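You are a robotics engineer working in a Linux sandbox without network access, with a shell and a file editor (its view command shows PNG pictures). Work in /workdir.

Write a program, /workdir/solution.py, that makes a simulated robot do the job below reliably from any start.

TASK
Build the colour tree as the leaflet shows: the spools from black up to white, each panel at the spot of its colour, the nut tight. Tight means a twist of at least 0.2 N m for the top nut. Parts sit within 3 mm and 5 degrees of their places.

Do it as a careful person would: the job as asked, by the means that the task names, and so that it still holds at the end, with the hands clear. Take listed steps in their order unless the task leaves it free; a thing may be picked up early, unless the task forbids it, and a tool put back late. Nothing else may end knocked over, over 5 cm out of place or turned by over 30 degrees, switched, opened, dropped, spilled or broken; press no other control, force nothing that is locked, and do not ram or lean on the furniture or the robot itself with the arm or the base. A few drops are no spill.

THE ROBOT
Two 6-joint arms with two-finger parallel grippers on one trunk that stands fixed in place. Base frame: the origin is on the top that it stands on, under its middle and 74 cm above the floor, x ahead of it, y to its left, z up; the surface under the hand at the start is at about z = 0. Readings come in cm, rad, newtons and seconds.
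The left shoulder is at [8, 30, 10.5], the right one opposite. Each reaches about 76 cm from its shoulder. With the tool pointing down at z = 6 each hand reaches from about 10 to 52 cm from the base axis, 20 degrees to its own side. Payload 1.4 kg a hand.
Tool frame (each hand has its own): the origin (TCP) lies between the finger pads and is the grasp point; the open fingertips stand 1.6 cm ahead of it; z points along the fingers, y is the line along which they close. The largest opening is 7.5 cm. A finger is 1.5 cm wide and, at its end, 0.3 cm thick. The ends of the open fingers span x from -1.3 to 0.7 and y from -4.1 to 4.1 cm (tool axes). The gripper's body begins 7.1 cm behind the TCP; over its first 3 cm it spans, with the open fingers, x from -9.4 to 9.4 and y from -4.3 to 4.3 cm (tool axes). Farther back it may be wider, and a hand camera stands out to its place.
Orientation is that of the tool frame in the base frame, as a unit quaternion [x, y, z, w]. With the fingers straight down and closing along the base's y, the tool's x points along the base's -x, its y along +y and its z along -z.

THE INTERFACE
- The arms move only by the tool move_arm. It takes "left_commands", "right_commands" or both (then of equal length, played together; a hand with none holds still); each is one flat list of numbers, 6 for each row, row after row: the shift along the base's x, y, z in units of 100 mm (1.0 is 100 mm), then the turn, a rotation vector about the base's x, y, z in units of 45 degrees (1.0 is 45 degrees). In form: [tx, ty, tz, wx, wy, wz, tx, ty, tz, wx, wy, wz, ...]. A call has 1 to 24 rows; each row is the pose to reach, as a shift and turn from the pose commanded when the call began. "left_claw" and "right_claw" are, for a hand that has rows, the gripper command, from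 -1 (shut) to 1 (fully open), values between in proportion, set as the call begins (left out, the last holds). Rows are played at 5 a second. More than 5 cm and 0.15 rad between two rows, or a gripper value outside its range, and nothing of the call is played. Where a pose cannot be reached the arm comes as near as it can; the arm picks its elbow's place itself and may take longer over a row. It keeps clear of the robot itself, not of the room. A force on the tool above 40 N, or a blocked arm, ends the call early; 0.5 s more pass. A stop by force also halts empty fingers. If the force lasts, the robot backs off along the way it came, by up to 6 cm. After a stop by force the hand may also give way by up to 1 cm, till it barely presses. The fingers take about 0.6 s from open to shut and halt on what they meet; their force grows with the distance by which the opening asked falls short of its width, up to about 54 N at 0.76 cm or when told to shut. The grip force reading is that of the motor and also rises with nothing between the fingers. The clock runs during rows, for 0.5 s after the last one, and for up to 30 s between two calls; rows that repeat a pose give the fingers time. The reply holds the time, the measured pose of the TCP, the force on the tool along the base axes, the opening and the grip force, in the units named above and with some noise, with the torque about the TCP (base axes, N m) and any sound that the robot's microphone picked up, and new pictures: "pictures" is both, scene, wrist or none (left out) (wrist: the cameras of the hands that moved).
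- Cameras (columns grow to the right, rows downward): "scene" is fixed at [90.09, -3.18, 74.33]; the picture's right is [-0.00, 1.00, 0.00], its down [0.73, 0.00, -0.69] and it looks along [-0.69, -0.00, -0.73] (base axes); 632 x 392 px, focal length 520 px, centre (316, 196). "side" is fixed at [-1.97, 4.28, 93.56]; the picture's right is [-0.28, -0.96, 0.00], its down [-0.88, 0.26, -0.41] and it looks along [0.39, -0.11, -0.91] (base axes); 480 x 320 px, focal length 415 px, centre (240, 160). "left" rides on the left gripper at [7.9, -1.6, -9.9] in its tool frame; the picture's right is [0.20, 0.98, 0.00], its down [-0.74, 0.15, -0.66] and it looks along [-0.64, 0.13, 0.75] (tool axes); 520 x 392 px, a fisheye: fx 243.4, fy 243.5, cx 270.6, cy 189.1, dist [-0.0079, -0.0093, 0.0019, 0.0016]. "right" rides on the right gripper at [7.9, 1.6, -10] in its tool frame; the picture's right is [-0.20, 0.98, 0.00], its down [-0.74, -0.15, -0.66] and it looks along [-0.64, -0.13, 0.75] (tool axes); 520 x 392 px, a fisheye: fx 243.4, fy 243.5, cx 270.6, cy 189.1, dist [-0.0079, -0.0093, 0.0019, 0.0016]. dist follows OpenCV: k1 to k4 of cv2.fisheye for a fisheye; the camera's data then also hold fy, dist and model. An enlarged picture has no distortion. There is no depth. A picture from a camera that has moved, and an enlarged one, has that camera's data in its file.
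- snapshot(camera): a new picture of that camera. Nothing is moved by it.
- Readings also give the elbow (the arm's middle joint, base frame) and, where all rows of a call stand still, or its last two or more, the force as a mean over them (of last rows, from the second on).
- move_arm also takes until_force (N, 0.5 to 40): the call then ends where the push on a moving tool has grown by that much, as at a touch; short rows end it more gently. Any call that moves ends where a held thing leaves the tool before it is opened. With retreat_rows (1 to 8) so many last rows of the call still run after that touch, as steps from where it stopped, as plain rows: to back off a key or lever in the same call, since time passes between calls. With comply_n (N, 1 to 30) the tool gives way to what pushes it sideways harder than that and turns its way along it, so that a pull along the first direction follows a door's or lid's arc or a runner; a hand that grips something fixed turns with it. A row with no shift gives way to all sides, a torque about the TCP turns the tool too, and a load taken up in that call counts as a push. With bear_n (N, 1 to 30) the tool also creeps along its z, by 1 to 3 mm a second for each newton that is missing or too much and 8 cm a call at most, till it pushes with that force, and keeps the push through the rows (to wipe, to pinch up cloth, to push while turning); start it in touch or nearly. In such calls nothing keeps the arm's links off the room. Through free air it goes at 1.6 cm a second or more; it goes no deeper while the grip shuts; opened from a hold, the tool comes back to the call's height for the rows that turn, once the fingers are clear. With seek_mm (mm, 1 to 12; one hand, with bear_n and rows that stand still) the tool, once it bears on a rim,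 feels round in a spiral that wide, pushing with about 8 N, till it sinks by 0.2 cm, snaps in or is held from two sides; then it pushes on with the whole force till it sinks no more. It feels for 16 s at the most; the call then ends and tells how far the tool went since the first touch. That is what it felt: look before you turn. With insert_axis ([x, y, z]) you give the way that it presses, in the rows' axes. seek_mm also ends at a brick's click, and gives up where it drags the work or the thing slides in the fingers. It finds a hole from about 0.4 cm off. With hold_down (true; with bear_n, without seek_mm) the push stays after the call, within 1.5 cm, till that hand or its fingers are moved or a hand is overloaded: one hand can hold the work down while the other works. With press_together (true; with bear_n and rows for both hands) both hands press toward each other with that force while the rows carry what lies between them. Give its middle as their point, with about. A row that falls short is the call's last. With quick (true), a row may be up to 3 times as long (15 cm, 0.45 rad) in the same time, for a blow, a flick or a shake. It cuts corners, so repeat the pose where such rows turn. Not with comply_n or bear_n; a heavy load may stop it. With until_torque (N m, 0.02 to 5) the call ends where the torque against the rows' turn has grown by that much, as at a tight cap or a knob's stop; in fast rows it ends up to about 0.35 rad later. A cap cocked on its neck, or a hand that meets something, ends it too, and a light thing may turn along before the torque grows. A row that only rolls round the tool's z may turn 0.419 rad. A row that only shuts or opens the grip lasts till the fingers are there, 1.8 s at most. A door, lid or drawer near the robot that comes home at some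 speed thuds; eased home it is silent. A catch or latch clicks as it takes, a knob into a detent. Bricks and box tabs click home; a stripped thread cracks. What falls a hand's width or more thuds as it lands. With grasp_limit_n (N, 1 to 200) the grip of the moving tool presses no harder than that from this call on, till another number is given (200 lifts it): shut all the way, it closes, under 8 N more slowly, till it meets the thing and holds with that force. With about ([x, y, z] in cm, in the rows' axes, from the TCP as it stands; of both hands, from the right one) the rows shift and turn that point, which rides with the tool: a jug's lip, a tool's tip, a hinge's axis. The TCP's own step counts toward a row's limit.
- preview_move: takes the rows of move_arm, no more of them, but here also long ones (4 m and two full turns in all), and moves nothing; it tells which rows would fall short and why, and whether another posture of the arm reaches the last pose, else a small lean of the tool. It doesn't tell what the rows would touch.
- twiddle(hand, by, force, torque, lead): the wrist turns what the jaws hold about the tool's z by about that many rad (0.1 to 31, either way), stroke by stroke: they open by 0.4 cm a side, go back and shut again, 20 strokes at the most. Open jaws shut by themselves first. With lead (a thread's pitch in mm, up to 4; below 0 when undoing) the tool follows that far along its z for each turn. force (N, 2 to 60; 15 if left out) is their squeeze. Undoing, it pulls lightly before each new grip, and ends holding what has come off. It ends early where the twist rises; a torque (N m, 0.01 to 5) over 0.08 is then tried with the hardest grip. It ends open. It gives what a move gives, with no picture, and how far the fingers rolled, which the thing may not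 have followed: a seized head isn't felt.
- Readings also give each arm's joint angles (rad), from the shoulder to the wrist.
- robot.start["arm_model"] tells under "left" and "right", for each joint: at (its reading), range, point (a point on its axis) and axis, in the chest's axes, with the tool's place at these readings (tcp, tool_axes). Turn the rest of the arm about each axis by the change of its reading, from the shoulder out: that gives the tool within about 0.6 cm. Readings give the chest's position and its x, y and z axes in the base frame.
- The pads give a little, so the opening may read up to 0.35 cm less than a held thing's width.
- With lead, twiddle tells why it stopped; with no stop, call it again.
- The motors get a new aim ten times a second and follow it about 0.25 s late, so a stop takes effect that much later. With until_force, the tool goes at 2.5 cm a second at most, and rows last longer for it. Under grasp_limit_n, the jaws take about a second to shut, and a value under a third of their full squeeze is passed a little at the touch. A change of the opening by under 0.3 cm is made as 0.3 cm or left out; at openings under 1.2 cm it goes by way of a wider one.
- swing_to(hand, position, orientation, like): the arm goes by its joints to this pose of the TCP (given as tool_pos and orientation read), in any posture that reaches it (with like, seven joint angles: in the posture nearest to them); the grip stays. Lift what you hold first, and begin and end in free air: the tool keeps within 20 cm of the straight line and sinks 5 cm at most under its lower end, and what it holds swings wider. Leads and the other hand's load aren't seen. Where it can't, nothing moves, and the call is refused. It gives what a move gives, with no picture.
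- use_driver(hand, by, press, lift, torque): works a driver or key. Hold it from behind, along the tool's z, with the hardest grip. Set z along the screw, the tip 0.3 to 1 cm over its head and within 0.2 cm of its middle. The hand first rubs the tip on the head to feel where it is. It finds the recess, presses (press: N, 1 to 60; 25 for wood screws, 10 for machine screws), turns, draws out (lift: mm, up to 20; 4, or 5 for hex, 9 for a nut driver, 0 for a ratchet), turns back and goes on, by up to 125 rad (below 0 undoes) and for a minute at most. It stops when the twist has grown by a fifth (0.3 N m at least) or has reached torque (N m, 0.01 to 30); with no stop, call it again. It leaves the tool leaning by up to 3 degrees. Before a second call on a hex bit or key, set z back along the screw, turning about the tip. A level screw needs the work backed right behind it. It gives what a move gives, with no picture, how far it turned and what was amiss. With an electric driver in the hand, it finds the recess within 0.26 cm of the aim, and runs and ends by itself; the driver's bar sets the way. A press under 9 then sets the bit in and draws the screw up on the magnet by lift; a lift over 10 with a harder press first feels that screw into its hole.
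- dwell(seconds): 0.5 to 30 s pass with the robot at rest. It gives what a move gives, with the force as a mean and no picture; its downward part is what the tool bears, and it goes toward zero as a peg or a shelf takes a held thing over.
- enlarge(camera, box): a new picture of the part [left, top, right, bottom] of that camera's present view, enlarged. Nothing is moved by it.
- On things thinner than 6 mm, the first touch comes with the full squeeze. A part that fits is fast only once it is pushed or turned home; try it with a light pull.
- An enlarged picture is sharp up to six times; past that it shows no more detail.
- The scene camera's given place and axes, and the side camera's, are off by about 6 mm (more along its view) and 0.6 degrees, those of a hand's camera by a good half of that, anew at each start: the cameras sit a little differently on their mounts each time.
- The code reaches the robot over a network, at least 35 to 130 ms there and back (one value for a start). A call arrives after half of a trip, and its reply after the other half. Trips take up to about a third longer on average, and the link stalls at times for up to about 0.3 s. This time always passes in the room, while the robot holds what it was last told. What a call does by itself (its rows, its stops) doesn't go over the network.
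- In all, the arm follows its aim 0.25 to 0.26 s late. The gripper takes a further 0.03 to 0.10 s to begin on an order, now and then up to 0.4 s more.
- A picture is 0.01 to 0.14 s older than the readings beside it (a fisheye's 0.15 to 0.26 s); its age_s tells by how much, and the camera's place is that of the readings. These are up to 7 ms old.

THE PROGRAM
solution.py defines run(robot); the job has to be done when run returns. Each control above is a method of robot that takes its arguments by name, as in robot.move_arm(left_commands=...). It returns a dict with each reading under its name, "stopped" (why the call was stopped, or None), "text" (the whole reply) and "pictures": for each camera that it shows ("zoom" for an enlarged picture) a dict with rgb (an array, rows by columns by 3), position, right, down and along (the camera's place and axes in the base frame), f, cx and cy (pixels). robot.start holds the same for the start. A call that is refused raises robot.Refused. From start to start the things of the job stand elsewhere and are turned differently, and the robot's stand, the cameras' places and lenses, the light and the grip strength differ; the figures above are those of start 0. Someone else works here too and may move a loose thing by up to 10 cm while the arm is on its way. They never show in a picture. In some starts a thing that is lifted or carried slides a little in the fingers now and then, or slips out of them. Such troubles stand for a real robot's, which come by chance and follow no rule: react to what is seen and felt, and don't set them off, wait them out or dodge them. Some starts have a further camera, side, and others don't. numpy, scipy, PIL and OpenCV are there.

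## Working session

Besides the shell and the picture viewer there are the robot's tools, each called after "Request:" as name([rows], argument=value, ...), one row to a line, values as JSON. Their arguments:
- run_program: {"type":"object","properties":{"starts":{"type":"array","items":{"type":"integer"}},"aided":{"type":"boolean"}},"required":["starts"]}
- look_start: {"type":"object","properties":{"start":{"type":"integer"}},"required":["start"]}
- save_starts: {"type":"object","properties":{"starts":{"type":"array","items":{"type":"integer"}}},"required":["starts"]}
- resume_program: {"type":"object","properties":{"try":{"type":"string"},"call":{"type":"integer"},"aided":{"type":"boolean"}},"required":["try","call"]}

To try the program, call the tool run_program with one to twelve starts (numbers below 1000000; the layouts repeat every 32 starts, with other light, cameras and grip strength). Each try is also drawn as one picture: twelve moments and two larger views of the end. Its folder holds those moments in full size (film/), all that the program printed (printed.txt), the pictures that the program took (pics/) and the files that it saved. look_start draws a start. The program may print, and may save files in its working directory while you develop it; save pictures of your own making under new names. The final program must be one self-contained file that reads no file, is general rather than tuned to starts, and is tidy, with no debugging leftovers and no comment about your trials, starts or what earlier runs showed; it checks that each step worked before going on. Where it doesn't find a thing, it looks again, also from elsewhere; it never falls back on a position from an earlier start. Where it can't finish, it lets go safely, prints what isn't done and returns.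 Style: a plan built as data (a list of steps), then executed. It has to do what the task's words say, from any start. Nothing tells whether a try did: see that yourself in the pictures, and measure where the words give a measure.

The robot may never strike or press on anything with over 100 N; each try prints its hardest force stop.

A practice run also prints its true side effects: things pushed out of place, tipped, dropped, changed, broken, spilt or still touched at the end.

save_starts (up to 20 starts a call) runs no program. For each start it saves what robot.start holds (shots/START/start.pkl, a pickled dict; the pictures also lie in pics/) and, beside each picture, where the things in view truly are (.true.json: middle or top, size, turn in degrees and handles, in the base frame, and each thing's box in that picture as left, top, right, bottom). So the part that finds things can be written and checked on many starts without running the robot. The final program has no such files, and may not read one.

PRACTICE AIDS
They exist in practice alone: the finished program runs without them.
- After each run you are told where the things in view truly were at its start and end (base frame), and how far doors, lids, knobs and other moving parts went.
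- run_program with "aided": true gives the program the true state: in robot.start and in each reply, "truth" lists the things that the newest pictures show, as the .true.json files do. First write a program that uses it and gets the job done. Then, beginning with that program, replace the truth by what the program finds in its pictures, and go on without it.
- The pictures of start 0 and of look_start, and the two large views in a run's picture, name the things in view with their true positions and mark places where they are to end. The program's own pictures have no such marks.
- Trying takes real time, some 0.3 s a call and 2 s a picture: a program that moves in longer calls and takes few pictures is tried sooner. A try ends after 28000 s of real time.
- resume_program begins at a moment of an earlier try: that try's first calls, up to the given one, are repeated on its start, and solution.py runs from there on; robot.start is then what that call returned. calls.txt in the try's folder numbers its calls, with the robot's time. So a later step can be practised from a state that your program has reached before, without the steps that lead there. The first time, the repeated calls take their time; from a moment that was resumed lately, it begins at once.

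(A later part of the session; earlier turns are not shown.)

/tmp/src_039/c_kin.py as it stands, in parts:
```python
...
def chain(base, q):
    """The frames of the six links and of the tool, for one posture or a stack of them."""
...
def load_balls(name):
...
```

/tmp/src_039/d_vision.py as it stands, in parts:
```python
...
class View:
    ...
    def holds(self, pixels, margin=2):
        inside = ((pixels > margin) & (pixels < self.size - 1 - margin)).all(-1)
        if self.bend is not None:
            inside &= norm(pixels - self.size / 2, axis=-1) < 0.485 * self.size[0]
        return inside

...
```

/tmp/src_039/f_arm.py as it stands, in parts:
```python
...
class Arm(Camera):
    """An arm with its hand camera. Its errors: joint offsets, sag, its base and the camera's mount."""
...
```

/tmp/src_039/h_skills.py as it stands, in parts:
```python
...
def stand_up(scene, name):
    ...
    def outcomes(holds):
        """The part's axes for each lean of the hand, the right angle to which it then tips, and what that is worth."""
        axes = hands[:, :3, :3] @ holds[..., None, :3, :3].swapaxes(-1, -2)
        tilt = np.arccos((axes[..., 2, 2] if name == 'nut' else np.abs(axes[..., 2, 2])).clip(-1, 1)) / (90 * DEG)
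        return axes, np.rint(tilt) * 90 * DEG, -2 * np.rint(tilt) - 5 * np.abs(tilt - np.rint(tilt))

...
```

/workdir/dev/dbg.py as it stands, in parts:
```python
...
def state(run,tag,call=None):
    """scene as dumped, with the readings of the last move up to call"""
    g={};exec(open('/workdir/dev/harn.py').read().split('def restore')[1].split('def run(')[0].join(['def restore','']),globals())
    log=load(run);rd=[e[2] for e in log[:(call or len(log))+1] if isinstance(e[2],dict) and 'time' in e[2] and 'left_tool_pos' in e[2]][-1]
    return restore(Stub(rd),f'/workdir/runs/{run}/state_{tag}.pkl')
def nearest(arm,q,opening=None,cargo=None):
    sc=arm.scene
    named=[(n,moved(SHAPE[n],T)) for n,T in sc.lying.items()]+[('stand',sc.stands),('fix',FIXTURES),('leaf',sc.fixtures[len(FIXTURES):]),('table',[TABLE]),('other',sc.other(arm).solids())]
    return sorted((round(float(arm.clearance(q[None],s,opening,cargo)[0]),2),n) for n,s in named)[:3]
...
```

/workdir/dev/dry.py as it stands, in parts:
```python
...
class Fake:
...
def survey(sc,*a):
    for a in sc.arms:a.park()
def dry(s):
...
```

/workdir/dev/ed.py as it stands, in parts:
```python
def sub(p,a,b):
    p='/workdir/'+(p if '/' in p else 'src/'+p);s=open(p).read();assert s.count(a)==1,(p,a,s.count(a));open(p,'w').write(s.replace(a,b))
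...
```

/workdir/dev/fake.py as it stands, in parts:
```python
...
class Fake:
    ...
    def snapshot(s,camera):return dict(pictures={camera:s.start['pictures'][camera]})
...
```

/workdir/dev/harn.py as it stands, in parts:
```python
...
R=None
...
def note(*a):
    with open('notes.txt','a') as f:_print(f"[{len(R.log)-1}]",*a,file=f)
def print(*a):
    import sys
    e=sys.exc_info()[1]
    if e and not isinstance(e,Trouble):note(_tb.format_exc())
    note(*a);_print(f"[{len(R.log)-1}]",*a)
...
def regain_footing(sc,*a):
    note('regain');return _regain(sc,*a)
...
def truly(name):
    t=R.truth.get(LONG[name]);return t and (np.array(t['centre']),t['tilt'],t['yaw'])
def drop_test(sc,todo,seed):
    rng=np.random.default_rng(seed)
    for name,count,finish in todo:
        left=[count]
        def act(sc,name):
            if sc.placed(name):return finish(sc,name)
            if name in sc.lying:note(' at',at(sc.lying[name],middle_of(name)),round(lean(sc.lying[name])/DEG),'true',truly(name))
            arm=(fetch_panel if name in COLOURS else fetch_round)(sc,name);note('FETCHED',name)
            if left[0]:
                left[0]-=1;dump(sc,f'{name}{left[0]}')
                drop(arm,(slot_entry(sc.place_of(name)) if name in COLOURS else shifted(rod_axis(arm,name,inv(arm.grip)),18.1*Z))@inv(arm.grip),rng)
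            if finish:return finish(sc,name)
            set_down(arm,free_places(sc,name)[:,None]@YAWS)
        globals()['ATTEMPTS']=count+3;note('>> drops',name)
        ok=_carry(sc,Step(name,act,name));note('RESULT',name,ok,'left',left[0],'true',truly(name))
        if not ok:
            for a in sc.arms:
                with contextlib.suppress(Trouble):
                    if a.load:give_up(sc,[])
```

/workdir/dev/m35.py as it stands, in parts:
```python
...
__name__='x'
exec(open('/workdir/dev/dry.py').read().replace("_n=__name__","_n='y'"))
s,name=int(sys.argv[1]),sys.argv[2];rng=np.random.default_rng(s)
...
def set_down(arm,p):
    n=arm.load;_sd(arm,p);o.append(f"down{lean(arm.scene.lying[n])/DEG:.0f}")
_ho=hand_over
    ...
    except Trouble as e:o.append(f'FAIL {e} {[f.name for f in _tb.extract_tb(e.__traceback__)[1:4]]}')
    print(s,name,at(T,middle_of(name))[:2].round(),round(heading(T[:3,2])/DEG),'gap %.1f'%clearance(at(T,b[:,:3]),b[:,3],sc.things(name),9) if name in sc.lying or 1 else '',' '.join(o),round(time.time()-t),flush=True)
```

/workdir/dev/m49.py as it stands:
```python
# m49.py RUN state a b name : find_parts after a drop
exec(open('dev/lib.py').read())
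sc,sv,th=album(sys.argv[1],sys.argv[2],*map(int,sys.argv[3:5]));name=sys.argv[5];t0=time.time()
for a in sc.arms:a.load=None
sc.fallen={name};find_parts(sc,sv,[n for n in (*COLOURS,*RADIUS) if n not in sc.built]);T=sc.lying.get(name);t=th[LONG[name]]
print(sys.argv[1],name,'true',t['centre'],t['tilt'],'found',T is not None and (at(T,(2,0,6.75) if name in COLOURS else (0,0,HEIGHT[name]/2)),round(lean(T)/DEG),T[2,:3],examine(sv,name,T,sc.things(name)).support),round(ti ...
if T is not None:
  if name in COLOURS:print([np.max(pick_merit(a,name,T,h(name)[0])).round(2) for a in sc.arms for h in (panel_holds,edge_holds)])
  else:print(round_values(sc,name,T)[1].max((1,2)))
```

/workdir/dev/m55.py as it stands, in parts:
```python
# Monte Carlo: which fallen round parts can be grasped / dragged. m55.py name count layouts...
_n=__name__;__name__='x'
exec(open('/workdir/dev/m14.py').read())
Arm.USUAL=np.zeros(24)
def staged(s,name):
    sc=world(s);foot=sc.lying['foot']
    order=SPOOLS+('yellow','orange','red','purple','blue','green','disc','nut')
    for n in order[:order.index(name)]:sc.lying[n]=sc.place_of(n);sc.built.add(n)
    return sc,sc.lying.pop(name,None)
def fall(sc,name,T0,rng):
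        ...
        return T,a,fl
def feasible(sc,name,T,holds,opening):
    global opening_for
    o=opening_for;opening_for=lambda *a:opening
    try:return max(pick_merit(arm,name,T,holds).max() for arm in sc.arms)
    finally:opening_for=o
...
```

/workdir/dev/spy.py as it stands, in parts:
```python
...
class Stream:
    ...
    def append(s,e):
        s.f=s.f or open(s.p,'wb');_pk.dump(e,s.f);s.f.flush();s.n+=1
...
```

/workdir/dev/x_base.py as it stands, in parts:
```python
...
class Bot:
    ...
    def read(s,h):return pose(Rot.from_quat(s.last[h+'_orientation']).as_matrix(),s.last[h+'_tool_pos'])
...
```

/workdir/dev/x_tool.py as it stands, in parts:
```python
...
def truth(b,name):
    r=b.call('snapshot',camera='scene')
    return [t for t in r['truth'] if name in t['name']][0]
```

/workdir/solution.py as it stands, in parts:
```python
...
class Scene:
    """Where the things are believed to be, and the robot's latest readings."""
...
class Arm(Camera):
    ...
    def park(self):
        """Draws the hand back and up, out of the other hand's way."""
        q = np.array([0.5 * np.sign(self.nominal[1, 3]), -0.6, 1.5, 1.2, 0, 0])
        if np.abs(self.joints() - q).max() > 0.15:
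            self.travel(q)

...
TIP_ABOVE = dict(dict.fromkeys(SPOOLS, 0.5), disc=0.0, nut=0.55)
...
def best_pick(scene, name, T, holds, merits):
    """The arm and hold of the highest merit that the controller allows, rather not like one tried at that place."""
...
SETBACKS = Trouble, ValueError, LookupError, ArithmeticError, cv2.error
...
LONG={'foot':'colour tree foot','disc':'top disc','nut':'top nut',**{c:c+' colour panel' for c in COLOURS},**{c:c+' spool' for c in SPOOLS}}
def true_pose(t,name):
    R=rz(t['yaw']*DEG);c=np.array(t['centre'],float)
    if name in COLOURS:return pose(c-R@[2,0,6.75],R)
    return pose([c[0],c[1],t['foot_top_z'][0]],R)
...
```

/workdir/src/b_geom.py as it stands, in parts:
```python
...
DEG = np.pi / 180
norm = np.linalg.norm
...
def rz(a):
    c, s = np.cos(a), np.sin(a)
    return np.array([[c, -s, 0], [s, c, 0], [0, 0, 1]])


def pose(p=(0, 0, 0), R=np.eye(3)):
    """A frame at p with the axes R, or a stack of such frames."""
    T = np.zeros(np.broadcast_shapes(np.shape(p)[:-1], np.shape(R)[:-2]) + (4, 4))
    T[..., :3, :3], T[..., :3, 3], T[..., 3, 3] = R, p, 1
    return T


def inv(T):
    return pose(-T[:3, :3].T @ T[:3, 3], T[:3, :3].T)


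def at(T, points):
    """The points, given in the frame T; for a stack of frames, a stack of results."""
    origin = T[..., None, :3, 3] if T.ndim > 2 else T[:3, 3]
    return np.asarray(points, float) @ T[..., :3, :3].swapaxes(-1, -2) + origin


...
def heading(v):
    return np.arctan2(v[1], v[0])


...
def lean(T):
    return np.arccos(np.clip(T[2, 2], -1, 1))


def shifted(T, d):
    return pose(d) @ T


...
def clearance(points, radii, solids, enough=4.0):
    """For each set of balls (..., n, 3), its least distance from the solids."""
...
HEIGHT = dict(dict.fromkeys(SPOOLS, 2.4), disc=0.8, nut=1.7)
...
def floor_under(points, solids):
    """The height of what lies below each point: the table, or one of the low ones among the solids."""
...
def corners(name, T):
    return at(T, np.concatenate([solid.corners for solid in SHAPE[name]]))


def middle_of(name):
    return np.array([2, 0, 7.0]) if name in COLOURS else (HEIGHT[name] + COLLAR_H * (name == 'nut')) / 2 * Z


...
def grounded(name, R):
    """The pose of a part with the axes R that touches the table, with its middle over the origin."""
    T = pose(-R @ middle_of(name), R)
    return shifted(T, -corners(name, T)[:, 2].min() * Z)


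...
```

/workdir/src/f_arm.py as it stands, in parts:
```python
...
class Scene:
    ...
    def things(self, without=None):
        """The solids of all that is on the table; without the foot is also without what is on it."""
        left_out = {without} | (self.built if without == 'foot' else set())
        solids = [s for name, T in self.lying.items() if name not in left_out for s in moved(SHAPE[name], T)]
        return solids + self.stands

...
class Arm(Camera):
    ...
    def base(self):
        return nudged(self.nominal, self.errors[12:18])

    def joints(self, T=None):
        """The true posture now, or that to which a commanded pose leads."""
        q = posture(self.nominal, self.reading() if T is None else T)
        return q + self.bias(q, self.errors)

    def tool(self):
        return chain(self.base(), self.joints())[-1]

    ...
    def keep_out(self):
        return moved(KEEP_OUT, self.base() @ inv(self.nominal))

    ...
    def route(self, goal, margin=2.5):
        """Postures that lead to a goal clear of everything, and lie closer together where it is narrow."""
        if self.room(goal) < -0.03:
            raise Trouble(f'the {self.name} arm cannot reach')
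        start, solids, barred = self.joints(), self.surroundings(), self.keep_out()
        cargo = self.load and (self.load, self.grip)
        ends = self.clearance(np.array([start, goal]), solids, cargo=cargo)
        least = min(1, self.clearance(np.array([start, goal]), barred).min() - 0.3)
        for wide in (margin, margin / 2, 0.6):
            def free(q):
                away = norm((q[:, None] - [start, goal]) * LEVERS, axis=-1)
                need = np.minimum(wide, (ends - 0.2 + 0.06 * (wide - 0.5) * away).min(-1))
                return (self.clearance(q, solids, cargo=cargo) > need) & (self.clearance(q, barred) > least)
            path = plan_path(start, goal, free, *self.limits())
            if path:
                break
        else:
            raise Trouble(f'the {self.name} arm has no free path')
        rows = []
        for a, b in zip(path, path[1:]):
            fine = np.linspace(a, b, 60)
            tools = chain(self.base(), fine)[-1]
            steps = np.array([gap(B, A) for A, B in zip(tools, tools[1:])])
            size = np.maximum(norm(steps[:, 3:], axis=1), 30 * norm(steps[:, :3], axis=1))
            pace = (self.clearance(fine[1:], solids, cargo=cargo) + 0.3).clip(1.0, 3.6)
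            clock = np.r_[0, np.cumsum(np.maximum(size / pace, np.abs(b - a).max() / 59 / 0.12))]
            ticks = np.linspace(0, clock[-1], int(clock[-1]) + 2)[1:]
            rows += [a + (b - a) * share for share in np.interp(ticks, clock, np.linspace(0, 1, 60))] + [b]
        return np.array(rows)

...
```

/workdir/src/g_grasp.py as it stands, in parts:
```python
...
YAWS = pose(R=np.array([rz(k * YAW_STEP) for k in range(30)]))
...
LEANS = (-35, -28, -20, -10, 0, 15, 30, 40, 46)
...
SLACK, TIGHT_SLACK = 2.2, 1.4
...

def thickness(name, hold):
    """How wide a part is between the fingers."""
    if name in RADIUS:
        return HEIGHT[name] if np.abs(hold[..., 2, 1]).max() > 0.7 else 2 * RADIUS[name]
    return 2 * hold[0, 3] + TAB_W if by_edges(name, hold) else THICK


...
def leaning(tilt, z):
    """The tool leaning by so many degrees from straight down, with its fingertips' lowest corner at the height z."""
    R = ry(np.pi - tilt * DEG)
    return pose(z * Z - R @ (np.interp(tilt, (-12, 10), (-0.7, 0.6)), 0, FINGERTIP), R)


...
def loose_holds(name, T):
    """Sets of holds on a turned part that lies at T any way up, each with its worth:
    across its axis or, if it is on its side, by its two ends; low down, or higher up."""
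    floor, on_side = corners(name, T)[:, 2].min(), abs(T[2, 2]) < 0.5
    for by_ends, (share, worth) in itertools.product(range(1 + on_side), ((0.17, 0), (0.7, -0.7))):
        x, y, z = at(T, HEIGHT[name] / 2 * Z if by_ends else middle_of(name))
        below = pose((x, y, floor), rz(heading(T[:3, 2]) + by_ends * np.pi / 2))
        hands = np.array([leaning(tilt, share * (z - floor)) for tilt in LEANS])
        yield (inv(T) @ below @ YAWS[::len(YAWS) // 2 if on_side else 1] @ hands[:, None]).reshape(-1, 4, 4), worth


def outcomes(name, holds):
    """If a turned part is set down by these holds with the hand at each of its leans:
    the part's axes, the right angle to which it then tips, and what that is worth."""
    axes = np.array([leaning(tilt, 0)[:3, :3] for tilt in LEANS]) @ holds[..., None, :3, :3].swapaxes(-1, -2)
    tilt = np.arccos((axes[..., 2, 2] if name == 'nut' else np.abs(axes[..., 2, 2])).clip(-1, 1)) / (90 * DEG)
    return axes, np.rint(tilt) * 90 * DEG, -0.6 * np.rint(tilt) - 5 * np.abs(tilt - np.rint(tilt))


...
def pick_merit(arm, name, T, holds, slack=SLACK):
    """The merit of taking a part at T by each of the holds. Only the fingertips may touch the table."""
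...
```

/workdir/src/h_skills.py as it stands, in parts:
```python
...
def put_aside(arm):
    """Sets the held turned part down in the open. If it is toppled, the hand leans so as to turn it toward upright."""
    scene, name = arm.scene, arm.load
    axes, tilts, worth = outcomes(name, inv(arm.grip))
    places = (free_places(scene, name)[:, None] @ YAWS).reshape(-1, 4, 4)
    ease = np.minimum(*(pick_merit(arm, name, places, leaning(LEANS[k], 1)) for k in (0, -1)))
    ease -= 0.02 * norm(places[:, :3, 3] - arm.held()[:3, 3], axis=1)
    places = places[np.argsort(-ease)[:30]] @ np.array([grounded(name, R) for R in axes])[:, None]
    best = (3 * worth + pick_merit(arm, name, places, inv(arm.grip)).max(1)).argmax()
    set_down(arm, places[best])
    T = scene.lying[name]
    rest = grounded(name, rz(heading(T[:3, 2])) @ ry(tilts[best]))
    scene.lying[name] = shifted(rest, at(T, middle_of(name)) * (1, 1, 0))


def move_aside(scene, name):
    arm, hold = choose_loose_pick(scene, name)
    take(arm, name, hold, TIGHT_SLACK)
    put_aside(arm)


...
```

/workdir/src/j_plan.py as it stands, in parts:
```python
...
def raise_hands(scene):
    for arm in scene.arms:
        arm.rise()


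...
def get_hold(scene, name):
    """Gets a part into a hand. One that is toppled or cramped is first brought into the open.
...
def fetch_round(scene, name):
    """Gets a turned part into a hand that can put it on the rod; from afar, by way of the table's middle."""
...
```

```bash
cd /workdir && export OMP_NUM_THREADS=1 OPENBLAS_NUM_THREADS=1 && cat > /tmp/e.py <<'E'
exec(open('dev/ed.py').read())
sub('g_grasp.py',"-0.6 * np.rint(tilt)","-2 * np.rint(tilt)")
sub('g_grasp.py','''def thickness(name, hold):''','''def by_ends(holds):
    return np.abs(holds[..., 2, 1]).max() > 0.7


def thickness(name, hold):''')
sub('g_grasp.py',"if np.abs(hold[..., 2, 1]).max() > 0.7 else","if by_ends(hold) else")
s=open('src/g_grasp.py').read()
a,b=s.index('    for by_ends, (share'),s.index('def outcomes')
sub('g_grasp.py',s[a:b],'''    for ends, (share, worth) in itertools.product(range(1 + on_side), ((0.17, 0), (0.7, -0.7))):
        x, y, z = at(T, HEIGHT[name] / 2 * Z if ends else middle_of(name))
        below = pose((x, y, floor), rz(heading(T[:3, 2]) + ends * np.pi / 2))
        hands = np.array([leaning(tilt, share * (z - floor)) for tilt in LEANS])
        yield (inv(T) @ below @ YAWS[::len(YAWS) // 2 if on_side else 1] @ hands[:, None]).reshape(-1, 4, 4), worth + ends


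''')
sub('h_skills.py','''    places = places[np.argsort(-ease)[:30]] @ np.array([grounded(name, R) for R in axes])[:, None]
    best = (3 * worth +''','''    places = places[np.argsort(-ease)[:30]] @ pose(R=rz(by_ends(inv(arm.grip)) * np.pi / 2))
    places = places @ np.array([grounded(name, R) for R in axes])[:, None]
    best = (worth +''')
E
python3 /tmp/e.py && cat > dev/m56.py <<'E'
# dry runs with fallen rounds: m56.py name count layouts...
__name__='x'
exec(open('/workdir/dev/dry.py').read().replace("_n=__name__","_n='y'"))
_src=open('/workdir/dev/m55.py').read();exec(_src[_src.index('def staged'):_src.index('def feasible')])
_take=take
def take(arm,name,hold,*a):
    T=arm.scene.lying[name];t=T@hold;o.append(f"{arm.name[0]}[{lean(T)/DEG:.0f}:{np.degrees(np.arccos(-t[2,2])):.0f}{'E' if by_ends(hold) else ''}]");_take(arm,name,hold,*a)
_sd=set_down
def set_down(arm,p):
    n=arm.load;_sd(arm,p);o.append(f"down{lean(arm.scene.lying[n])/DEG:.0f}")
_do=drag_out
def drag_out(sc,name):
    p=sc.lying[name][:3,3].copy();_do(sc,name);T=sc.lying[name];o.append(f"DRAG{(T[:2,3]-p[:2]).round()}")
    sc.lying[name]=shifted(T,(floor_under(at(T,middle_of(name)),sc.things(name))-corners(name,T)[:,2].min())*Z)
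_mv=Fake.move_arm
def _m(s,**k):
    for a in s.sc.arms:
        if a.span is None or getattr(s,'drag',0):a.span=0
    return _mv(s,**k)
Fake.move_arm=_m
_cd=choose_drag
def choose_drag(sc,n):
    r=_cd(sc,n);r[0].span=0;return r
name=sys.argv[1];tot=collections.Counter()
for s in map(int,sys.argv[3:]):
  rng=np.random.default_rng(s)
  for k in range(int(sys.argv[2])):
    sc,T0=staged(s,name)
    if T0 is None:break
    T,a,fl=fall(sc,name,T0,rng)
    b=load_balls(name);gp=clearance(at(T,b[:,:3]),b[:,3],[t for t in sc.things()+sc.fixtures if t.corners[:,2].max()>fl+.1],9)
    if gp>1.5 and not fl and k>1:continue
    r=sc.robot=Fake(sc.robot.start);r.sc=sc;t=time.time();o=[]
    raise_hands(sc);survey(sc);sc.lying[name]=T
    try:fetch_round(sc,name);o.append('OK')
    except Trouble as e:o.append(f'FAIL {e} {[f.name for f in _tb.extract_tb(e.__traceback__)[1:5]]}')
    print(s,at(T,middle_of(name))[:2].round(),a,'fl',fl,'gap %.1f'%gp,' '.join(o),round(time.time()-t),flush=True)
E
(timeout 560 python3 dev/m56.py nut 20 0 4 5 6 9 12 13 > /tmp/nut.txt 2>&1) & timeout 560 python3 dev/m56.py 'light grey' 12 1 3 8 11 13 15 > /tmp/sp.txt 2>&1; wait; cat /tmp/nut.txt /tmp/sp.txt
```

```text
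0 [ 29. -38.] 180 fl 0.0 gap 9.0 r[180:46] down99 r[90:35] down9 r[0:42] OK 3
0 [ 18. -26.] 90 fl 0.0 gap 5.0 r[90:35] down9 l[0:42] OK 2
0 [ 38. -20.] 90 fl 2.2 gap 7.0 r[90:0E] down90 r[90:35] down9 r[0:42] OK 3
0 [44. -7.] 90 fl 2.6 gap 0.0 FAIL no hand can reach it ['fetch_round', 'get_hold'] 1
0 [43. -8.] 90 fl 2.6 gap 0.0 FAIL no hand can reach it ['fetch_round', 'get_hold'] 1
0 [ 38. -11.] 90 fl 2.6 gap 1.0 r[90:35E] down90 r[90:35] down9 r[0:42] OK 3
0 [ 33. -20.] 180 fl 0.0 gap 1.0 r[180:46] down99 r[90:35] down9 r[0:42] OK 3
4 [41. -0.] 180 fl 0.0 gap 0.0 FAIL no hand can reach it ['fetch_round', 'get_hold'] 1
4 [47. -0.] 180 fl 0.0 gap 1.0 FAIL no hand can reach it ['fetch_round', 'get_hold'] 1
4 [41. -2.] 90 fl 0.0 gap 1.0 DRAG[-5. -0.] r[90:40E] down90 r[90:35] down9 l[0:42] OK 4
4 [35. -4.] 90 fl 0.0 gap 0.0 r[90:40E] down90 r[90:15E] down90 r[90:15E] down90 r[90:15E] down90 r[90:15E] down90 r[90:15E] down90 r[90:15E] down90 r[90:15E] down90 FAIL no hand can reach it ['fetch_round', 'get_hold'] 11
4 [33.  2.] 0 fl 2.6 gap 0.0 l[0:24] down0 l[0:42] OK 6
4 [ 29. -19.] 90 fl 0.0 gap 0.0 l[90:46E] down90 l[90:35] down9 l[0:42] OK 3
4 [43. -4.] 0 fl 0.0 gap 1.0 r[0:37] down0 l[0:42] OK 6
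4 [43. -0.] 0 fl 0.0 gap 0.0 DRAG[-5. -2.] DRAG[-5. -0.] r[0:12] down0 l[0:42] OK 8
4 [ 30. -21.] 0 fl 0.0 gap 0.0 r[0:42] OK 0
4 [35. -4.] 0 fl 0.0 gap 0.0 r[0:37] down0 l[0:42] OK 7
4 [44.  2.] 90 fl 0.0 gap 0.0 FAIL no hand can reach it ['fetch_round', 'get_hold'] 1
5 [31.  4.] 180 fl 0.0 gap 1.0 r[180:35] down99 l[90:46] down9 l[0:37] OK 6
5 [ 33. -19.] 180 fl 0.0 gap 9.0 r[180:46] down99 l[90:46] down9 l[0:37] OK 3
5 [34.  5.] 0 fl 0.0 gap 0.0 r[0:37] down0 l[0:37] OK 6
5 [32.  3.] 90 fl 0.0 gap 0.0 DRAG[-5.  1.] r[90:40E] down90 r[90:35] down9 l[0:42] OK 4
5 [41. 18.] 180 fl 2.6 gap 0.0 FAIL no hand can reach it ['fetch_round', 'get_hold'] 1
5 [30.  8.] 180 fl 0.0 gap 0.0 l[180:28] down106 l[90:0E] down90 l[90:15E] down90 l[90:15E] down90 l[90:15E] down90 l[90:15E] down90 l[90:15E] down90 l[90:15E] down90 FAIL no hand can reach it ['fetch_round', 'get_hold'] 9
5 [35.  6.] 0 fl 0.0 gap 0.0 r[0:40] down0 l[0:37] OK 3
5 [40. -2.] 0 fl 2.2 gap 8.0 l[0:42] OK 0
5 [36.  8.] 0 fl 0.0 gap 0.0 DRAG[-5. -2.] l[0:42] OK 1
6 [ 20. -27.] 90 fl 0.0 gap 8.0 l[90:46] down9 r[0:37] OK 2
6 [ 27. -50.] 90 fl 0.0 gap 9.0 r[90:15E] down90 r[90:35] down9 r[0:37] OK 3
6 [17. -7.] 90 fl 2.6 gap 0.0 FAIL no hand can reach it ['fetch_round', 'get_hold'] 1
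6 [  7. -37.] 0 fl 0.0 gap 1.0 r[0:28] down0 r[0:31] OK 2
6 [ 22. -15.] 90 fl 0.0 gap 0.0 DRAG[-1. -5.] r[90:35] down90 r[90:35] down9 r[0:37] OK 4
9 [32.  2.] 90 fl 2.6 gap 0.0 DRAG[-4. -3.] l[90:35E] down90 l[90:15E] down90 l[90:35] down9 l[0:42] OK 5
9 [ 12. -32.] 180 fl 0.0 gap 0.0 r[180:35] down99 r[90:35] down9 r[0:42] OK 3
9 [ 35. -10.] 90 fl 0.0 gap 0.0 DRAG[-5.  1.] l[90:46E] down90 l[90:46] down9 l[0:42] OK 3
9 [28. -2.] 180 fl 0.0 gap 1.0 l[180:28] down106 r[90:46] down9 l[0:42] OK 4
9 [36.  2.] 0 fl 2.6 gap 0.0 DRAG[ 2. -4.] r[0:20] down0 l[0:42] OK 4
9 [ 35. -12.] 90 fl 2.2 gap 7.0 r[90:46] down9 r[0:42] OK 2
9 [33. -2.] 180 fl 0.0 gap 0.0 DRAG[-3. -4.] l[180:46] down99 l[90:15E] down90 l[90:15E] down90 l[90:35] down9 l[0:42] OK 6
12 [ 34. -11.] 90 fl 0.0 gap 3.0 r[90:28E] down90 l[90:46] down9 l[0:42] OK 3
12 [43. 19.] 0 fl 2.6 gap 0.0 FAIL no hand can reach it ['fetch_round', 'get_hold'] 1
12 [35.  6.] 90 fl 2.2 gap 6.0 r[90:46] down9 l[0:42] OK 2
12 [49. 21.] 0 fl 0.0 gap 0.0 FAIL no hand can reach it ['fetch_round', 'get_hold'] 1
12 [40. 29.] 180 fl 2.6 gap 1.0 l[180:35] down99 l[90:0E] down90 l[90:46] down9 l[0:42] OK 5
12 [45. 13.] 180 fl 0.0 gap 1.0 DRAG[-1. -5.] r[180:40] down105 r[90:35] down9 l[0:42] OK 4
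12 [31. 24.] 180 fl 2.6 gap 0.0 DRAG[-2.  4.] l[180:46] down99 l[90:40] down15 l[0:42] OK 4
12 [32. 20.] 90 fl 2.6 gap 0.0 DRAG[-3. -4.] r[90:46] down9 l[0:42] OK 2
12 [31.  4.] 180 fl 2.2 gap 7.0 l[180:46] down99 l[90:35] down9 l[0:37] OK 3
12 [31.  5.] 90 fl 2.2 gap 7.0 l[90:46] down9 l[0:37] OK 1
13 [37. 24.] 180 fl 2.6 gap 0.0 FAIL no hand can reach it ['fetch_round', 'get_hold'] 1
13 [37. 16.] 180 fl 0.0 gap 0.0 l[180:35] down99 l[90:15E] down90 l[90:28] down16 l[0:42] OK 4
13 [38. 16.] 0 fl 2.6 gap 1.0 l[0:35] down7 l[0:42] OK 2
13 [36. 25.] 180 fl 2.6 gap 0.0 FAIL no hand can reach it ['fetch_round', 'get_hold'] 1
1 [30.  8.] 90 fl 2.6 gap 4.0 l[90:46] down171 l[0:31] OK 2
1 [27.  6.] 0 fl 0.0 gap 2.0 l[0:37] OK 0
1 [31.  7.] 90 fl 2.6 gap 4.0 l[90:46] down171 l[0:31] OK 1
1 [29.  5.] 0 fl 0.0 gap 0.0 r[0:42] OK 0
1 [37. 13.] 90 fl 2.6 gap 0.0 l[90:46] down171 l[0:31] OK 1
1 [30.  3.] 90 fl 0.0 gap 0.0 r[90:46E] down90 l[90:46] down9 l[0:31] OK 3
1 [34.  7.] 0 fl 2.6 gap 1.0 l[0:37] OK 0
1 [28. 12.] 0 fl 0.0 gap 1.0 r[0:42] OK 0
3 [28.  1.] 90 fl 2.6 gap 1.0 r[90:46] down171 r[0:37] OK 2
3 [44.  4.] 0 fl 0.0 gap 2.0 l[0:31] OK 0
3 [24.  0.] 90 fl 0.0 gap 0.0 r[90:46E] down90 r[90:35] down9 r[0:37] OK 3
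3 [27. 10.] 90 fl 2.6 gap 4.0 r[90:46] down9 r[0:37] OK 2
3 [29. -3.] 90 fl 2.6 gap 4.0 l[90:46] down171 r[0:37] OK 2
3 [25. -2.] 0 fl 0.0 gap 0.0 r[0:42] OK 0
3 [29.  2.] 0 fl 2.6 gap 0.0 r[0:42] OK 0
8 [ 29. -56.] 90 fl 0.0 gap 0.0 r[90:46] down171 r[0:31] OK 1
8 [ 30. -40.] 0 fl 0.0 gap 3.0 r[0:37] OK 0
8 [ 28. -31.] 0 fl 0.0 gap 0.0 r[0:37] OK 0
8 [ 42. -33.] 0 fl 2.6 gap 3.0 r[0:42] OK 0
11 [46.  4.] 0 fl 0.0 gap 2.0 l[0:42] OK 0
11 [45. 18.] 0 fl 0.0 gap 3.0 l[0:31] OK 0
11 [24. 14.] 90 fl 2.6 gap 4.0 r[90:46] down9 l[0:37] OK 2
11 [28. 12.] 90 fl 2.6 gap 0.0 r[90:46E] down90 l[90:46] down9 l[0:37] OK 3
11 [37. 10.] 90 fl 2.6 gap 2.0 l[90:15E] down90 l[90:46] down9 l[0:37] OK 3
11 [49. 19.] 90 fl 0.0 gap 0.0 DRAG[-5. -2.] r[90:46] FAIL the right arm has no free path ['fetch_round', 'get_hold', 'move_aside', 'put_aside'] 7
11 [40. 16.] 90 fl 0.0 gap 0.0 DRAG[-2.  5.] l[90:40E] down90 l[90:46] down171 l[0:37] OK 3
11 [50.  3.] 90 fl 0.0 gap -1.0 FAIL no hand can reach it ['fetch_round', 'get_hold'] 0
11 [42. 16.] 90 fl 0.0 gap 1.0 l[90:15E] down90 l[90:46] down9 l[0:37] OK 3
11 [62. 10.] 90 fl 0.0 gap -3.0 FAIL no hand can reach it ['fetch_round', 'get_hold'] 0
11 [47. 16.] 90 fl 0.0 gap 1.0 r[90:46] FAIL the right arm has no free path ['fetch_round', 'get_hold', 'move_aside', 'put_aside'] 6
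13 [41. 27.] 90 fl 2.6 gap 0.0 l[90:10E] down90 r[90:46] down9 l[0:37] OK 3
13 [38. 22.] 90 fl 2.6 gap 0.0 DRAG[-5. -2.] DRAG[-4. -3.] r[90:35] down9 l[0:37] OK 2
13 [44. 33.] 0 fl 0.0 gap 0.0 l[0:30] down0 l[0:31] OK 2
13 [43. 17.] 90 fl 2.6 gap 2.0 l[90:46] down171 l[0:31] OK 2
13 [33. 18.] 0 fl 0.0 gap 0.0 l[0:42] OK 0
13 [40. 17.] 90 fl 2.6 gap 3.0 l[90:46] down171 l[0:31] OK 2
13 [34. 27.] 0 fl 2.6 gap 4.0 l[0:37] OK 0
13 [35. 20.] 0 fl 2.6 gap 4.0 l[0:37] OK 0
13 [34. 22.] 0 fl 2.6 gap 4.0 l[0:37] OK 0
13 [37. 28.] 90 fl 2.6 gap 2.0 l[90:46] down9 l[0:31] OK 2
15 [20. 13.] 90 fl 0.0 gap 7.0 r[90:46] down9 l[0:31] OK 2
15 [34. 13.] 90 fl 0.0 gap 1.0 l[90:35E] down90 r[90:46] down9 l[0:31] OK 3
15 [34. 28.] 90 fl 2.6 gap 0.0 l[90:0E] down90 r[90:46] down9 l[0:31] OK 3
15 [27. 17.] 90 fl 0.0 gap 0.0 r[90:46E] down90 l[90:46] down9 l[0:31] OK 2
15 [35. 29.] 0 fl 2.6 gap 1.0 l[0:42] OK 0
15 [36. 28.] 0 fl 2.6 gap 0.0 l[0:10] OK 0
15 [36. 17.] 0 fl 2.6 gap 4.0 l[0:31] OK 0
```

```bash
cd /workdir && export OMP_NUM_THREADS=1 OPENBLAS_NUM_THREADS=1 && cat > /tmp/a.py <<'E'
import sys;sys.argv=['','nut','0']
exec(open('/workdir/dev/m56.py').read())
s=4;rng=np.random.default_rng(s)
for k in range(20):
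    sc,T0=staged(s,name);T,a,fl=fall(sc,name,T0,rng)
    if a==90 and norm(at(T,middle_of(name))[:2]-(35,-4))<1:break
r=sc.robot=Fake(sc.robot.start);r.sc=sc;o=[];raise_hands(sc);survey(sc);sc.lying[name]=T
for k in range(3):
    move_aside(sc,name);T=sc.lying[name];print(o,at(T,middle_of(name)),T[:3,2])
    for arm in sc.arms:
        for holds,w in loose_holds(name,T):print(arm.name,w,(pick_merit(arm,name,T,holds,TIGHT_SLACK)).round(1),outcomes(name,holds)[2].max(-1).round(1) if arm.name=='left' else '')
E
python3 /tmp/a.py 2>&1 | head -40
```

```text
['r[90:40E]', 'down90'] [22.  -4.   1.4] [ 0.91 -0.41  0.  ]
left 0 [-inf -inf -inf -inf -inf -inf  0.3 -inf  1.3 -inf  1.5 -inf  1.3 -inf  1.1 -inf -inf -inf] [-0.5 -2.  -0.9 -2.  -1.3 -2.  -1.9 -2.  -2.  -2.  -2.  -2.  -2.  -1.4 -2.  -0.8 -2.  -0.5]
left -0.7 [-inf -inf -inf -inf -inf -inf -inf -inf  1.3 -inf  1.5 -inf  1.3 -inf  1.1 -inf  0.5 -inf] [-0.5 -2.  -0.9 -2.  -1.3 -2.  -1.9 -2.  -2.  -2.  -2.  -2.  -2.  -1.4 -2.  -0.8 -2.  -0.5]
left 1 [-inf -inf -inf -inf -inf -inf -inf  0.7 -inf  1.4 -inf  1.4 -inf  1.  -inf  0.5 -inf  0.6] [-2. -2. -2. -2. -2. -2. -2. -2. -2. -2. -2. -2. -2. -2. -2. -2. -2. -2.]
left 0.30000000000000004 [-inf -inf -inf -inf -inf -inf -inf  0.4 -inf  1.4 -inf  1.4 -inf  1.  -inf  0.5 -inf  0.6] [-2. -2. -2. -2. -2. -2. -2. -2. -2. -2. -2. -2. -2. -2. -2. -2. -2. -2.]
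right 0 [ 0.3  1.   1.3  1.3  1.3  1.4  1.3  1.4  1.4  1.4  1.4  1.4  1.4  0.9  1.2 -inf  0.9 -inf] 
right -0.7 [ 0.9  1.   1.3  1.3  1.3  1.4  1.3  1.4  1.4  1.4  1.4  1.4  1.3  0.9  1.2 -inf  0.9 -inf] 
right 1 [-inf -inf -inf -inf -inf -inf  1.  -inf  1.4 -inf  1.5 -inf  1.5 -inf  1.4 -inf  1.3 -inf] 
right 0.30000000000000004 [-inf -inf -inf -inf -inf -inf  1.  -inf  1.4 -inf  1.5 -inf  1.5 -inf  1.4 -inf  1.3 -inf] 
['r[90:40E]', 'down90', 'r[90:15E]', 'down90'] [22.  -4.   1.4] [ 0.91 -0.41  0.  ]
left 0 [-inf -inf -inf -inf -inf -inf  0.3 -inf  1.3 -inf  1.5 -inf  1.3 -inf  1.1 -inf -inf -inf] [-0.5 -2.  -0.9 -2.  -1.3 -2.  -1.9 -2.  -2.  -2.  -2.  -2.  -2.  -1.4 -2.  -0.8 -2.  -0.5]
left -0.7 [-inf -inf -inf -inf -inf -inf -inf -inf  1.3 -inf  1.5 -inf  1.3 -inf  1.1 -inf  0.5 -inf] [-0.5 -2.  -0.9 -2.  -1.3 -2.  -1.9 -2.  -2.  -2.  -2.  -2.  -2.  -1.4 -2.  -0.8 -2.  -0.5]
left 1 [-inf -inf -inf -inf -inf -inf -inf  0.7 -inf  1.4 -inf  1.4 -inf  1.  -inf  0.5 -inf  0.6] [-2. -2. -2. -2. -2. -2. -2. -2. -2. -2. -2. -2. -2. -2. -2. -2. -2. -2.]
left 0.30000000000000004 [-inf -inf -inf -inf -inf -inf -inf  0.4 -inf  1.4 -inf  1.4 -inf  1.  -inf  0.5 -inf  0.6] [-2. -2. -2. -2. -2. -2. -2. -2. -2. -2. -2. -2. -2. -2. -2. -2. -2. -2.]
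right 0 [ 0.3  1.   1.3  1.3  1.3  1.4  1.3  1.4  1.4  1.4  1.4  1.4  1.4  0.9  1.2 -inf  0.9 -inf] 
right -0.7 [ 0.9  1.   1.3  1.3  1.3  1.4  1.3  1.4  1.4  1.4  1.4  1.4  1.3  0.9  1.2 -inf  0.9 -inf] 
right 1 [-inf -inf -inf -inf -inf -inf  1.  -inf  1.4 -inf  1.5 -inf  1.5 -inf  1.4 -inf  1.3 -inf] 
right 0.30000000000000004 [-inf -inf -inf -inf -inf -inf  1.  -inf  1.4 -inf  1.5 -inf  1.5 -inf  1.4 -inf  1.3 -inf] 
['r[90:40E]', 'down90', 'r[90:15E]', 'down90', 'r[90:15E]', 'down90'] [22.  -4.   1.4] [ 0.91 -0.41  0.  ]
left 0 [-inf -inf -inf -inf -inf -inf  0.3 -inf  1.3 -inf  1.5 -inf  1.3 -inf  1.1 -inf -inf -inf] [-0.5 -2.  -0.9 -2.  -1.3 -2.  -1.9 -2.  -2.  -2.  -2.  -2.  -2.  -1.4 -2.  -0.8 -2.  -0.5]
left -0.7 [-inf -inf -inf -inf -inf -inf -inf -inf  1.3 -inf  1.5 -inf  1.3 -inf  1.1 -inf  0.5 -inf] [-0.5 -2.  -0.9 -2.  -1.3 -2.  -1.9 -2.  -2.  -2.  -2.  -2.  -2.  -1.4 -2.  -0.8 -2.  -0.5]
left 1 [-inf -inf -inf -inf -inf -inf -inf  0.7 -inf  1.4 -inf  1.4 -inf  1.  -inf  0.5 -inf  0.6] [-2. -2. -2. -2. -2. -2. -2. -2. -2. -2. -2. -2. -2. -2. -2. -2. -2. -2.]
left 0.30000000000000004 [-inf -inf -inf -inf -inf -inf -inf  0.4 -inf  1.4 -inf  1.4 -inf  1.  -inf  0.5 -inf  0.6] [-2. -2. -2. -2. -2. -2. -2. -2. -2. -2. -2. -2. -2. -2. -2. -2. -2. -2.]
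right 0 [ 0.3  1.   1.3  1.3  1.3  1.4  1.3  1.4  1.4  1.4  1.4  1.4  1.4  0.9  1.2 -inf  0.9 -inf] 
right -0.7 [ 0.9  1.   1.3  1.3  1.3  1.4  1.3  1.4  1.4  1.4  1.4  1.4  1.3  0.9  1.2 -inf  0.9 -inf] 
right 1 [-inf -inf -inf -inf -inf -inf  1.  -inf  1.4 -inf  1.5 -inf  1.5 -inf  1.4 -inf  1.3 -inf] 
right 0.30000000000000004 [-inf -inf -inf -inf -inf -inf  1.  -inf  1.4 -inf  1.5 -inf  1.5 -inf  1.4 -inf  1.3 -inf] 
```

```bash
cd /workdir && export OMP_NUM_THREADS=1 OPENBLAS_NUM_THREADS=1 && python3 - <<'E'
exec(open('dev/ed.py').read())
sub('g_grasp.py','''    for ends, (share, worth) in itertools.product(range(1 + on_side), ((0.17, 0), (0.7, -0.7))):''','''    for ends, share in itertools.product(range(1 + on_side), (0.17, 0.7)):''')
sub('g_grasp.py','''        yield (inv(T) @ below @ YAWS[::len(YAWS) // 2 if on_side else 1] @ hands[:, None]).reshape(-1, 4, 4), worth + ends
''','''        holds = inv(T) @ below @ YAWS[::len(YAWS) // 2 if on_side else 1] @ hands[:, None]
        yield holds.reshape(-1, 4, 4), 0.5 * ends - 1.3 * share
''')
E
ls runs/039_start175/*.pkl; (python3 dev/m49.py 039_start175 6 279 358 white) &
cat > /tmp/a.py <<'E'
import sys;sys.argv=['','light grey','0']
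exec(open('/workdir/dev/m56.py').read())
s=11;rng=np.random.default_rng(s)
for k in range(20):
    sc,T0=staged(s,name);T,a,fl=fall(sc,name,T0,rng)
    if a==90 and norm(at(T,middle_of(name))[:2]-(47,16))<1:break
r=sc.robot=Fake(sc.robot.start);r.sc=sc;o=[];raise_hands(sc);survey(sc);sc.lying[name]=T
_r=Arm.route
def rt(self,goal,**k):
    global G
    G=self,goal;return _r(self,goal,**k)
Arm.route=rt
try:move_aside(sc,name)
except Trouble as e:
    arm,g=G;c=(arm.load,arm.grip);print(e,o,arm.joints(),g,nearest(arm,arm.joints(),cargo=c),nearest(arm,g,cargo=c),chain(arm.base(),g)[-1][:3,3],arm.tool()[:3,3],sc.lying['foot'][:3,3])
    for w in (2.5,):
        for q in np.linspace(arm.joints(),g,12):print(nearest(arm,q,cargo=c)[0],arm.clearance(q[None],arm.keep_out()))
E
python3 /tmp/a.py; wait
```

```text
runs/039_start175/fits.pkl
runs/039_start175/log.pkl
runs/039_start175/state_2.pkl
runs/039_start175/state_3.pkl
runs/039_start175/state_4.pkl
runs/039_start175/state_5.pkl
runs/039_start175/state_6.pkl
the right arm has no free path ['r[90:46]'] [ 0.76  0.92  0.93  0.58 -0.4  -0.42] [ 1.17  0.41  1.88  1.25  0.47 -0.82] [(1.36, 'leaf'), (3.45, 'table'), (4.0, 'black')] [(2.92, 'table'), (4.0, 'black'), (4.0, 'blue')] [ 24.92 -11.86   5.19] [46.61 15.09  5.3 ] [31.4 11.7  0. ]
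(1.36, 'leaf') [1.3]
(1.8, 'table') [0.84]
(-0.02, 'foot') [0.83]
(-1.71, 'foot') [1.26]
(-2.29, 'middle grey') [1.67]
(-2.48, 'middle grey') [2.06]
(-1.81, 'table') [2.43]
(-2.78, 'foot') [2.78]
(-0.81, 'table') [3.1]
(0.18, 'table') [3.4]
(1.44, 'table') [3.68]
(2.92, 'table') [3.93]
039_start175 white true [28.2, 41.4, 3.4] 180 found (array([28.11, 41.4 ,  3.4 ]), 0, array([0., 0., 1.]), np.float64(0.7250104119209246)) 90
[1.64 -inf]
```

```bash
cd /workdir && export OMP_NUM_THREADS=1 OPENBLAS_NUM_THREADS=1 && python3 - <<'E'
exec(open('dev/ed.py').read())
sub('f_arm.py',"        least = min(1, self.clearance(np.array([start, goal]), barred).min() - 0.3)\n","        least = self.clearance(np.array([start, goal]), barred).min() - 0.3\n")
sub('f_arm.py',"(self.clearance(q, barred) > least)","(self.clearance(q, barred) > min(least, 0.4 * wide))")
E
(timeout 560 python3 dev/m56.py nut 20 1 2 3 4 5 7 8 10 11 14 15 > /tmp/nut.txt 2>&1) & (timeout 280 python3 dev/m56.py disc 20 0 2 4 6 8 10 12 14 > /tmp/di.txt 2>&1; timeout 280 python3 dev/m56.py black 20 0 2 4 6 8 10 11 12 14 > /tmp/sp.txt 2>&1); wait; for f in nut di sp; do echo $f $(grep -c OK /tmp/$f.txt) $(grep -c DRAG /tmp/$f.txt); grep -v OK /tmp/$f.txt; grep 'E\].*E\]' /tmp/$f.txt; done; grep DRAG /tmp/di.txt
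```

```text
nut 85 19
4 [41. -0.] 180 fl 0.0 gap 0.0 FAIL no hand can reach it ['fetch_round', 'get_hold'] 1
4 [47. -0.] 180 fl 0.0 gap 1.0 FAIL no hand can reach it ['fetch_round', 'get_hold'] 1
4 [44.  2.] 90 fl 0.0 gap 0.0 FAIL no hand can reach it ['fetch_round', 'get_hold'] 1
5 [41. 18.] 180 fl 2.6 gap 0.0 FAIL no hand can reach it ['fetch_round', 'get_hold'] 1
di 58 4
6 [ 6. -6.] 0 fl 0.0 gap 0.0 FAIL no hand can reach it ['fetch_round', 'get_hold'] 2
14 [54. 16.] 0 fl 0.0 gap 0.0 FAIL no hand can reach it ['fetch_round', 'get_hold'] 0
sp 114 7
10 [36. -9.] 90 fl 2.6 gap 0.0 r[90:46E] FAIL there is no free place for it ['fetch_round', 'get_hold', 'move_aside', 'put_aside'] 0
4 [44. 17.] 0 fl 0.0 gap 0.0 DRAG[-4.  3.] l[0:31] OK 1
6 [27. -2.] 0 fl 2.6 gap 0.0 DRAG[5. 2.] l[0:24] OK 1
6 [12.  1.] 0 fl 0.0 gap 0.0 DRAG[-2.  5.] l[0:42] OK 1
8 [ 30. -30.] 0 fl 2.6 gap 0.0 DRAG[-5. -1.] r[0:42] OK 1
```

```bash
cd /workdir && export OMP_NUM_THREADS=1 OPENBLAS_NUM_THREADS=1 && python3 - <<'E'
exec(open('dev/ed.py').read())
sub('h_skills.py','''    places = places[np.argsort(-ease)[:30]] @ pose(R=rz(by_ends(inv(arm.grip)) * np.pi / 2))
    places = places @ np.array([grounded(name, R) for R in axes])[:, None]
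''','''    turns = np.array([pose(R=rz(a * DEG)) for a in ((-90, 90) if by_ends(inv(arm.grip)) else (0,))])
    places = (places[np.argsort(-ease)[:30], None] @ turns).reshape(-1, 4, 4)
    places = places @ np.array([grounded(name, R) for R in axes])[:, None]
''')
sub('dev/harn.py','def drop_test(','''_drag=drag_out
def drag_out(sc,name):
    a=truly(name);note('DRAG',name,a);_drag(sc,name);b=truly(name);note('DRAGGED',name,b,'by',b[0]-a[0])
_cdrag=choose_drag
def choose_drag(sc,name):
    arm,h,w=_cdrag(sc,name);t=sc.lying[name]@h;note(' drag way',w,arm.name,'lean',round(np.degrees(np.arccos(-t[2,2]))),'tool x',t[:3,0],'axis',sc.lying[name][:3,2]);return arm,h,w
_clp=choose_loose_pick
def choose_loose_pick(sc,name):
    arm,h=_clp(sc,name);T=sc.lying[name];t=T@h;note(' loose',arm.name,'lean',round(np.degrees(np.arccos(-t[2,2]))),'ends',by_ends(h),'tip',round(at(t,(0,0,1.6))[2]-corners(name,T)[:,2].min(),2),'merit',pick_merit(arm,name,T,h[None],TIGHT_SLACK),'true',truly(name));return arm,h
def drop_test(''')
E
cat > dev/e18.py <<'E'
def quick(sc):
    for a in sc.arms:a.park()
    R.snapshot(camera='scene')
def settle_from_truth(sc,name):
    A=sc.lying['foot']@inv(true_pose(R.truth[LONG['foot']],'foot'));c,tilt,_=truly(name)
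    if tilt<10:sc.lying[name]=pose(at(A,c)*(1,1,0))
    else:_full(sc)
_full=survey
def lay(sc,name,rng,near):
    """lays a part on its side, near an obstacle or in the open"""
    T=sc.lying[name];holds=YAWS@leaning(44,TIP_ABOVE[name]+.1)
    arm,h=best_pick(sc,name,T,holds,[pick_merit(a,name,T,holds) for a in sc.arms]);take(arm,name,h)
    g=grounded(name,outcomes(name,inv(arm.grip))[0][0]);b=load_balls(name)
    P=pose(np.c_[rng.uniform(15,45,3000),rng.uniform(-45,45,3000),np.zeros(3000)])@YAWS[rng.integers(30,size=3000)]@g
    d=clearance(at(P,b[:,:3]),b[:,3],sc.things(),9)
    set_down(arm,P[(d>.3)&(d<1.2)] if near else P[d>6]);sc.fallen.add(name);_full(sc)
    note('LAID',name,truly(name),at(sc.lying[name],middle_of(name)),round(lean(sc.lying[name])/DEG))
def guard(sc,f,*a):
    try:f(*a)
    except (*SETBACKS,sc.robot.Refused) as e:
        print('FAILED',f.__name__,a[1:2],e);regain_footing(sc)
        for arm in sc.arms:
            if arm.load:put_aside(arm)
def ends(sc,name):
    global loose_holds
    o=loose_holds;loose_holds=lambda n,T:[(h,w) for h,w in o(n,T) if by_ends(h) or abs(T[2,2])>.5]
    try:move_aside(sc,name)
    finally:loose_holds=o
def up(sc,name):
    arm=get_hold(sc,name);note('GOT',name);put_aside(arm)
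def main(r):
    global survey
    sc=Scene(r);raise_hands(sc);survey(sc);k=int(abs(r.start['pictures']['scene']['position'][0])*100);rng=np.random.default_rng(k);note('k',k)
    survey=quick
    for name in ('white','nut','disc'):
        guard(sc,drag_out,sc,name);settle_from_truth(sc,name)
    survey=_full
    name=('nut','dark grey')[k%2]
    guard(sc,lay,sc,name,rng,False);guard(sc,drag_out,sc,name);guard(sc,ends,sc,name);guard(sc,up,sc,name)
E
./build.sh dev/harn.py dev/e18.py && python3 -c "
import ast;ast.parse(open('/workdir/solution.py').read())"
```

```text
(no output)
```

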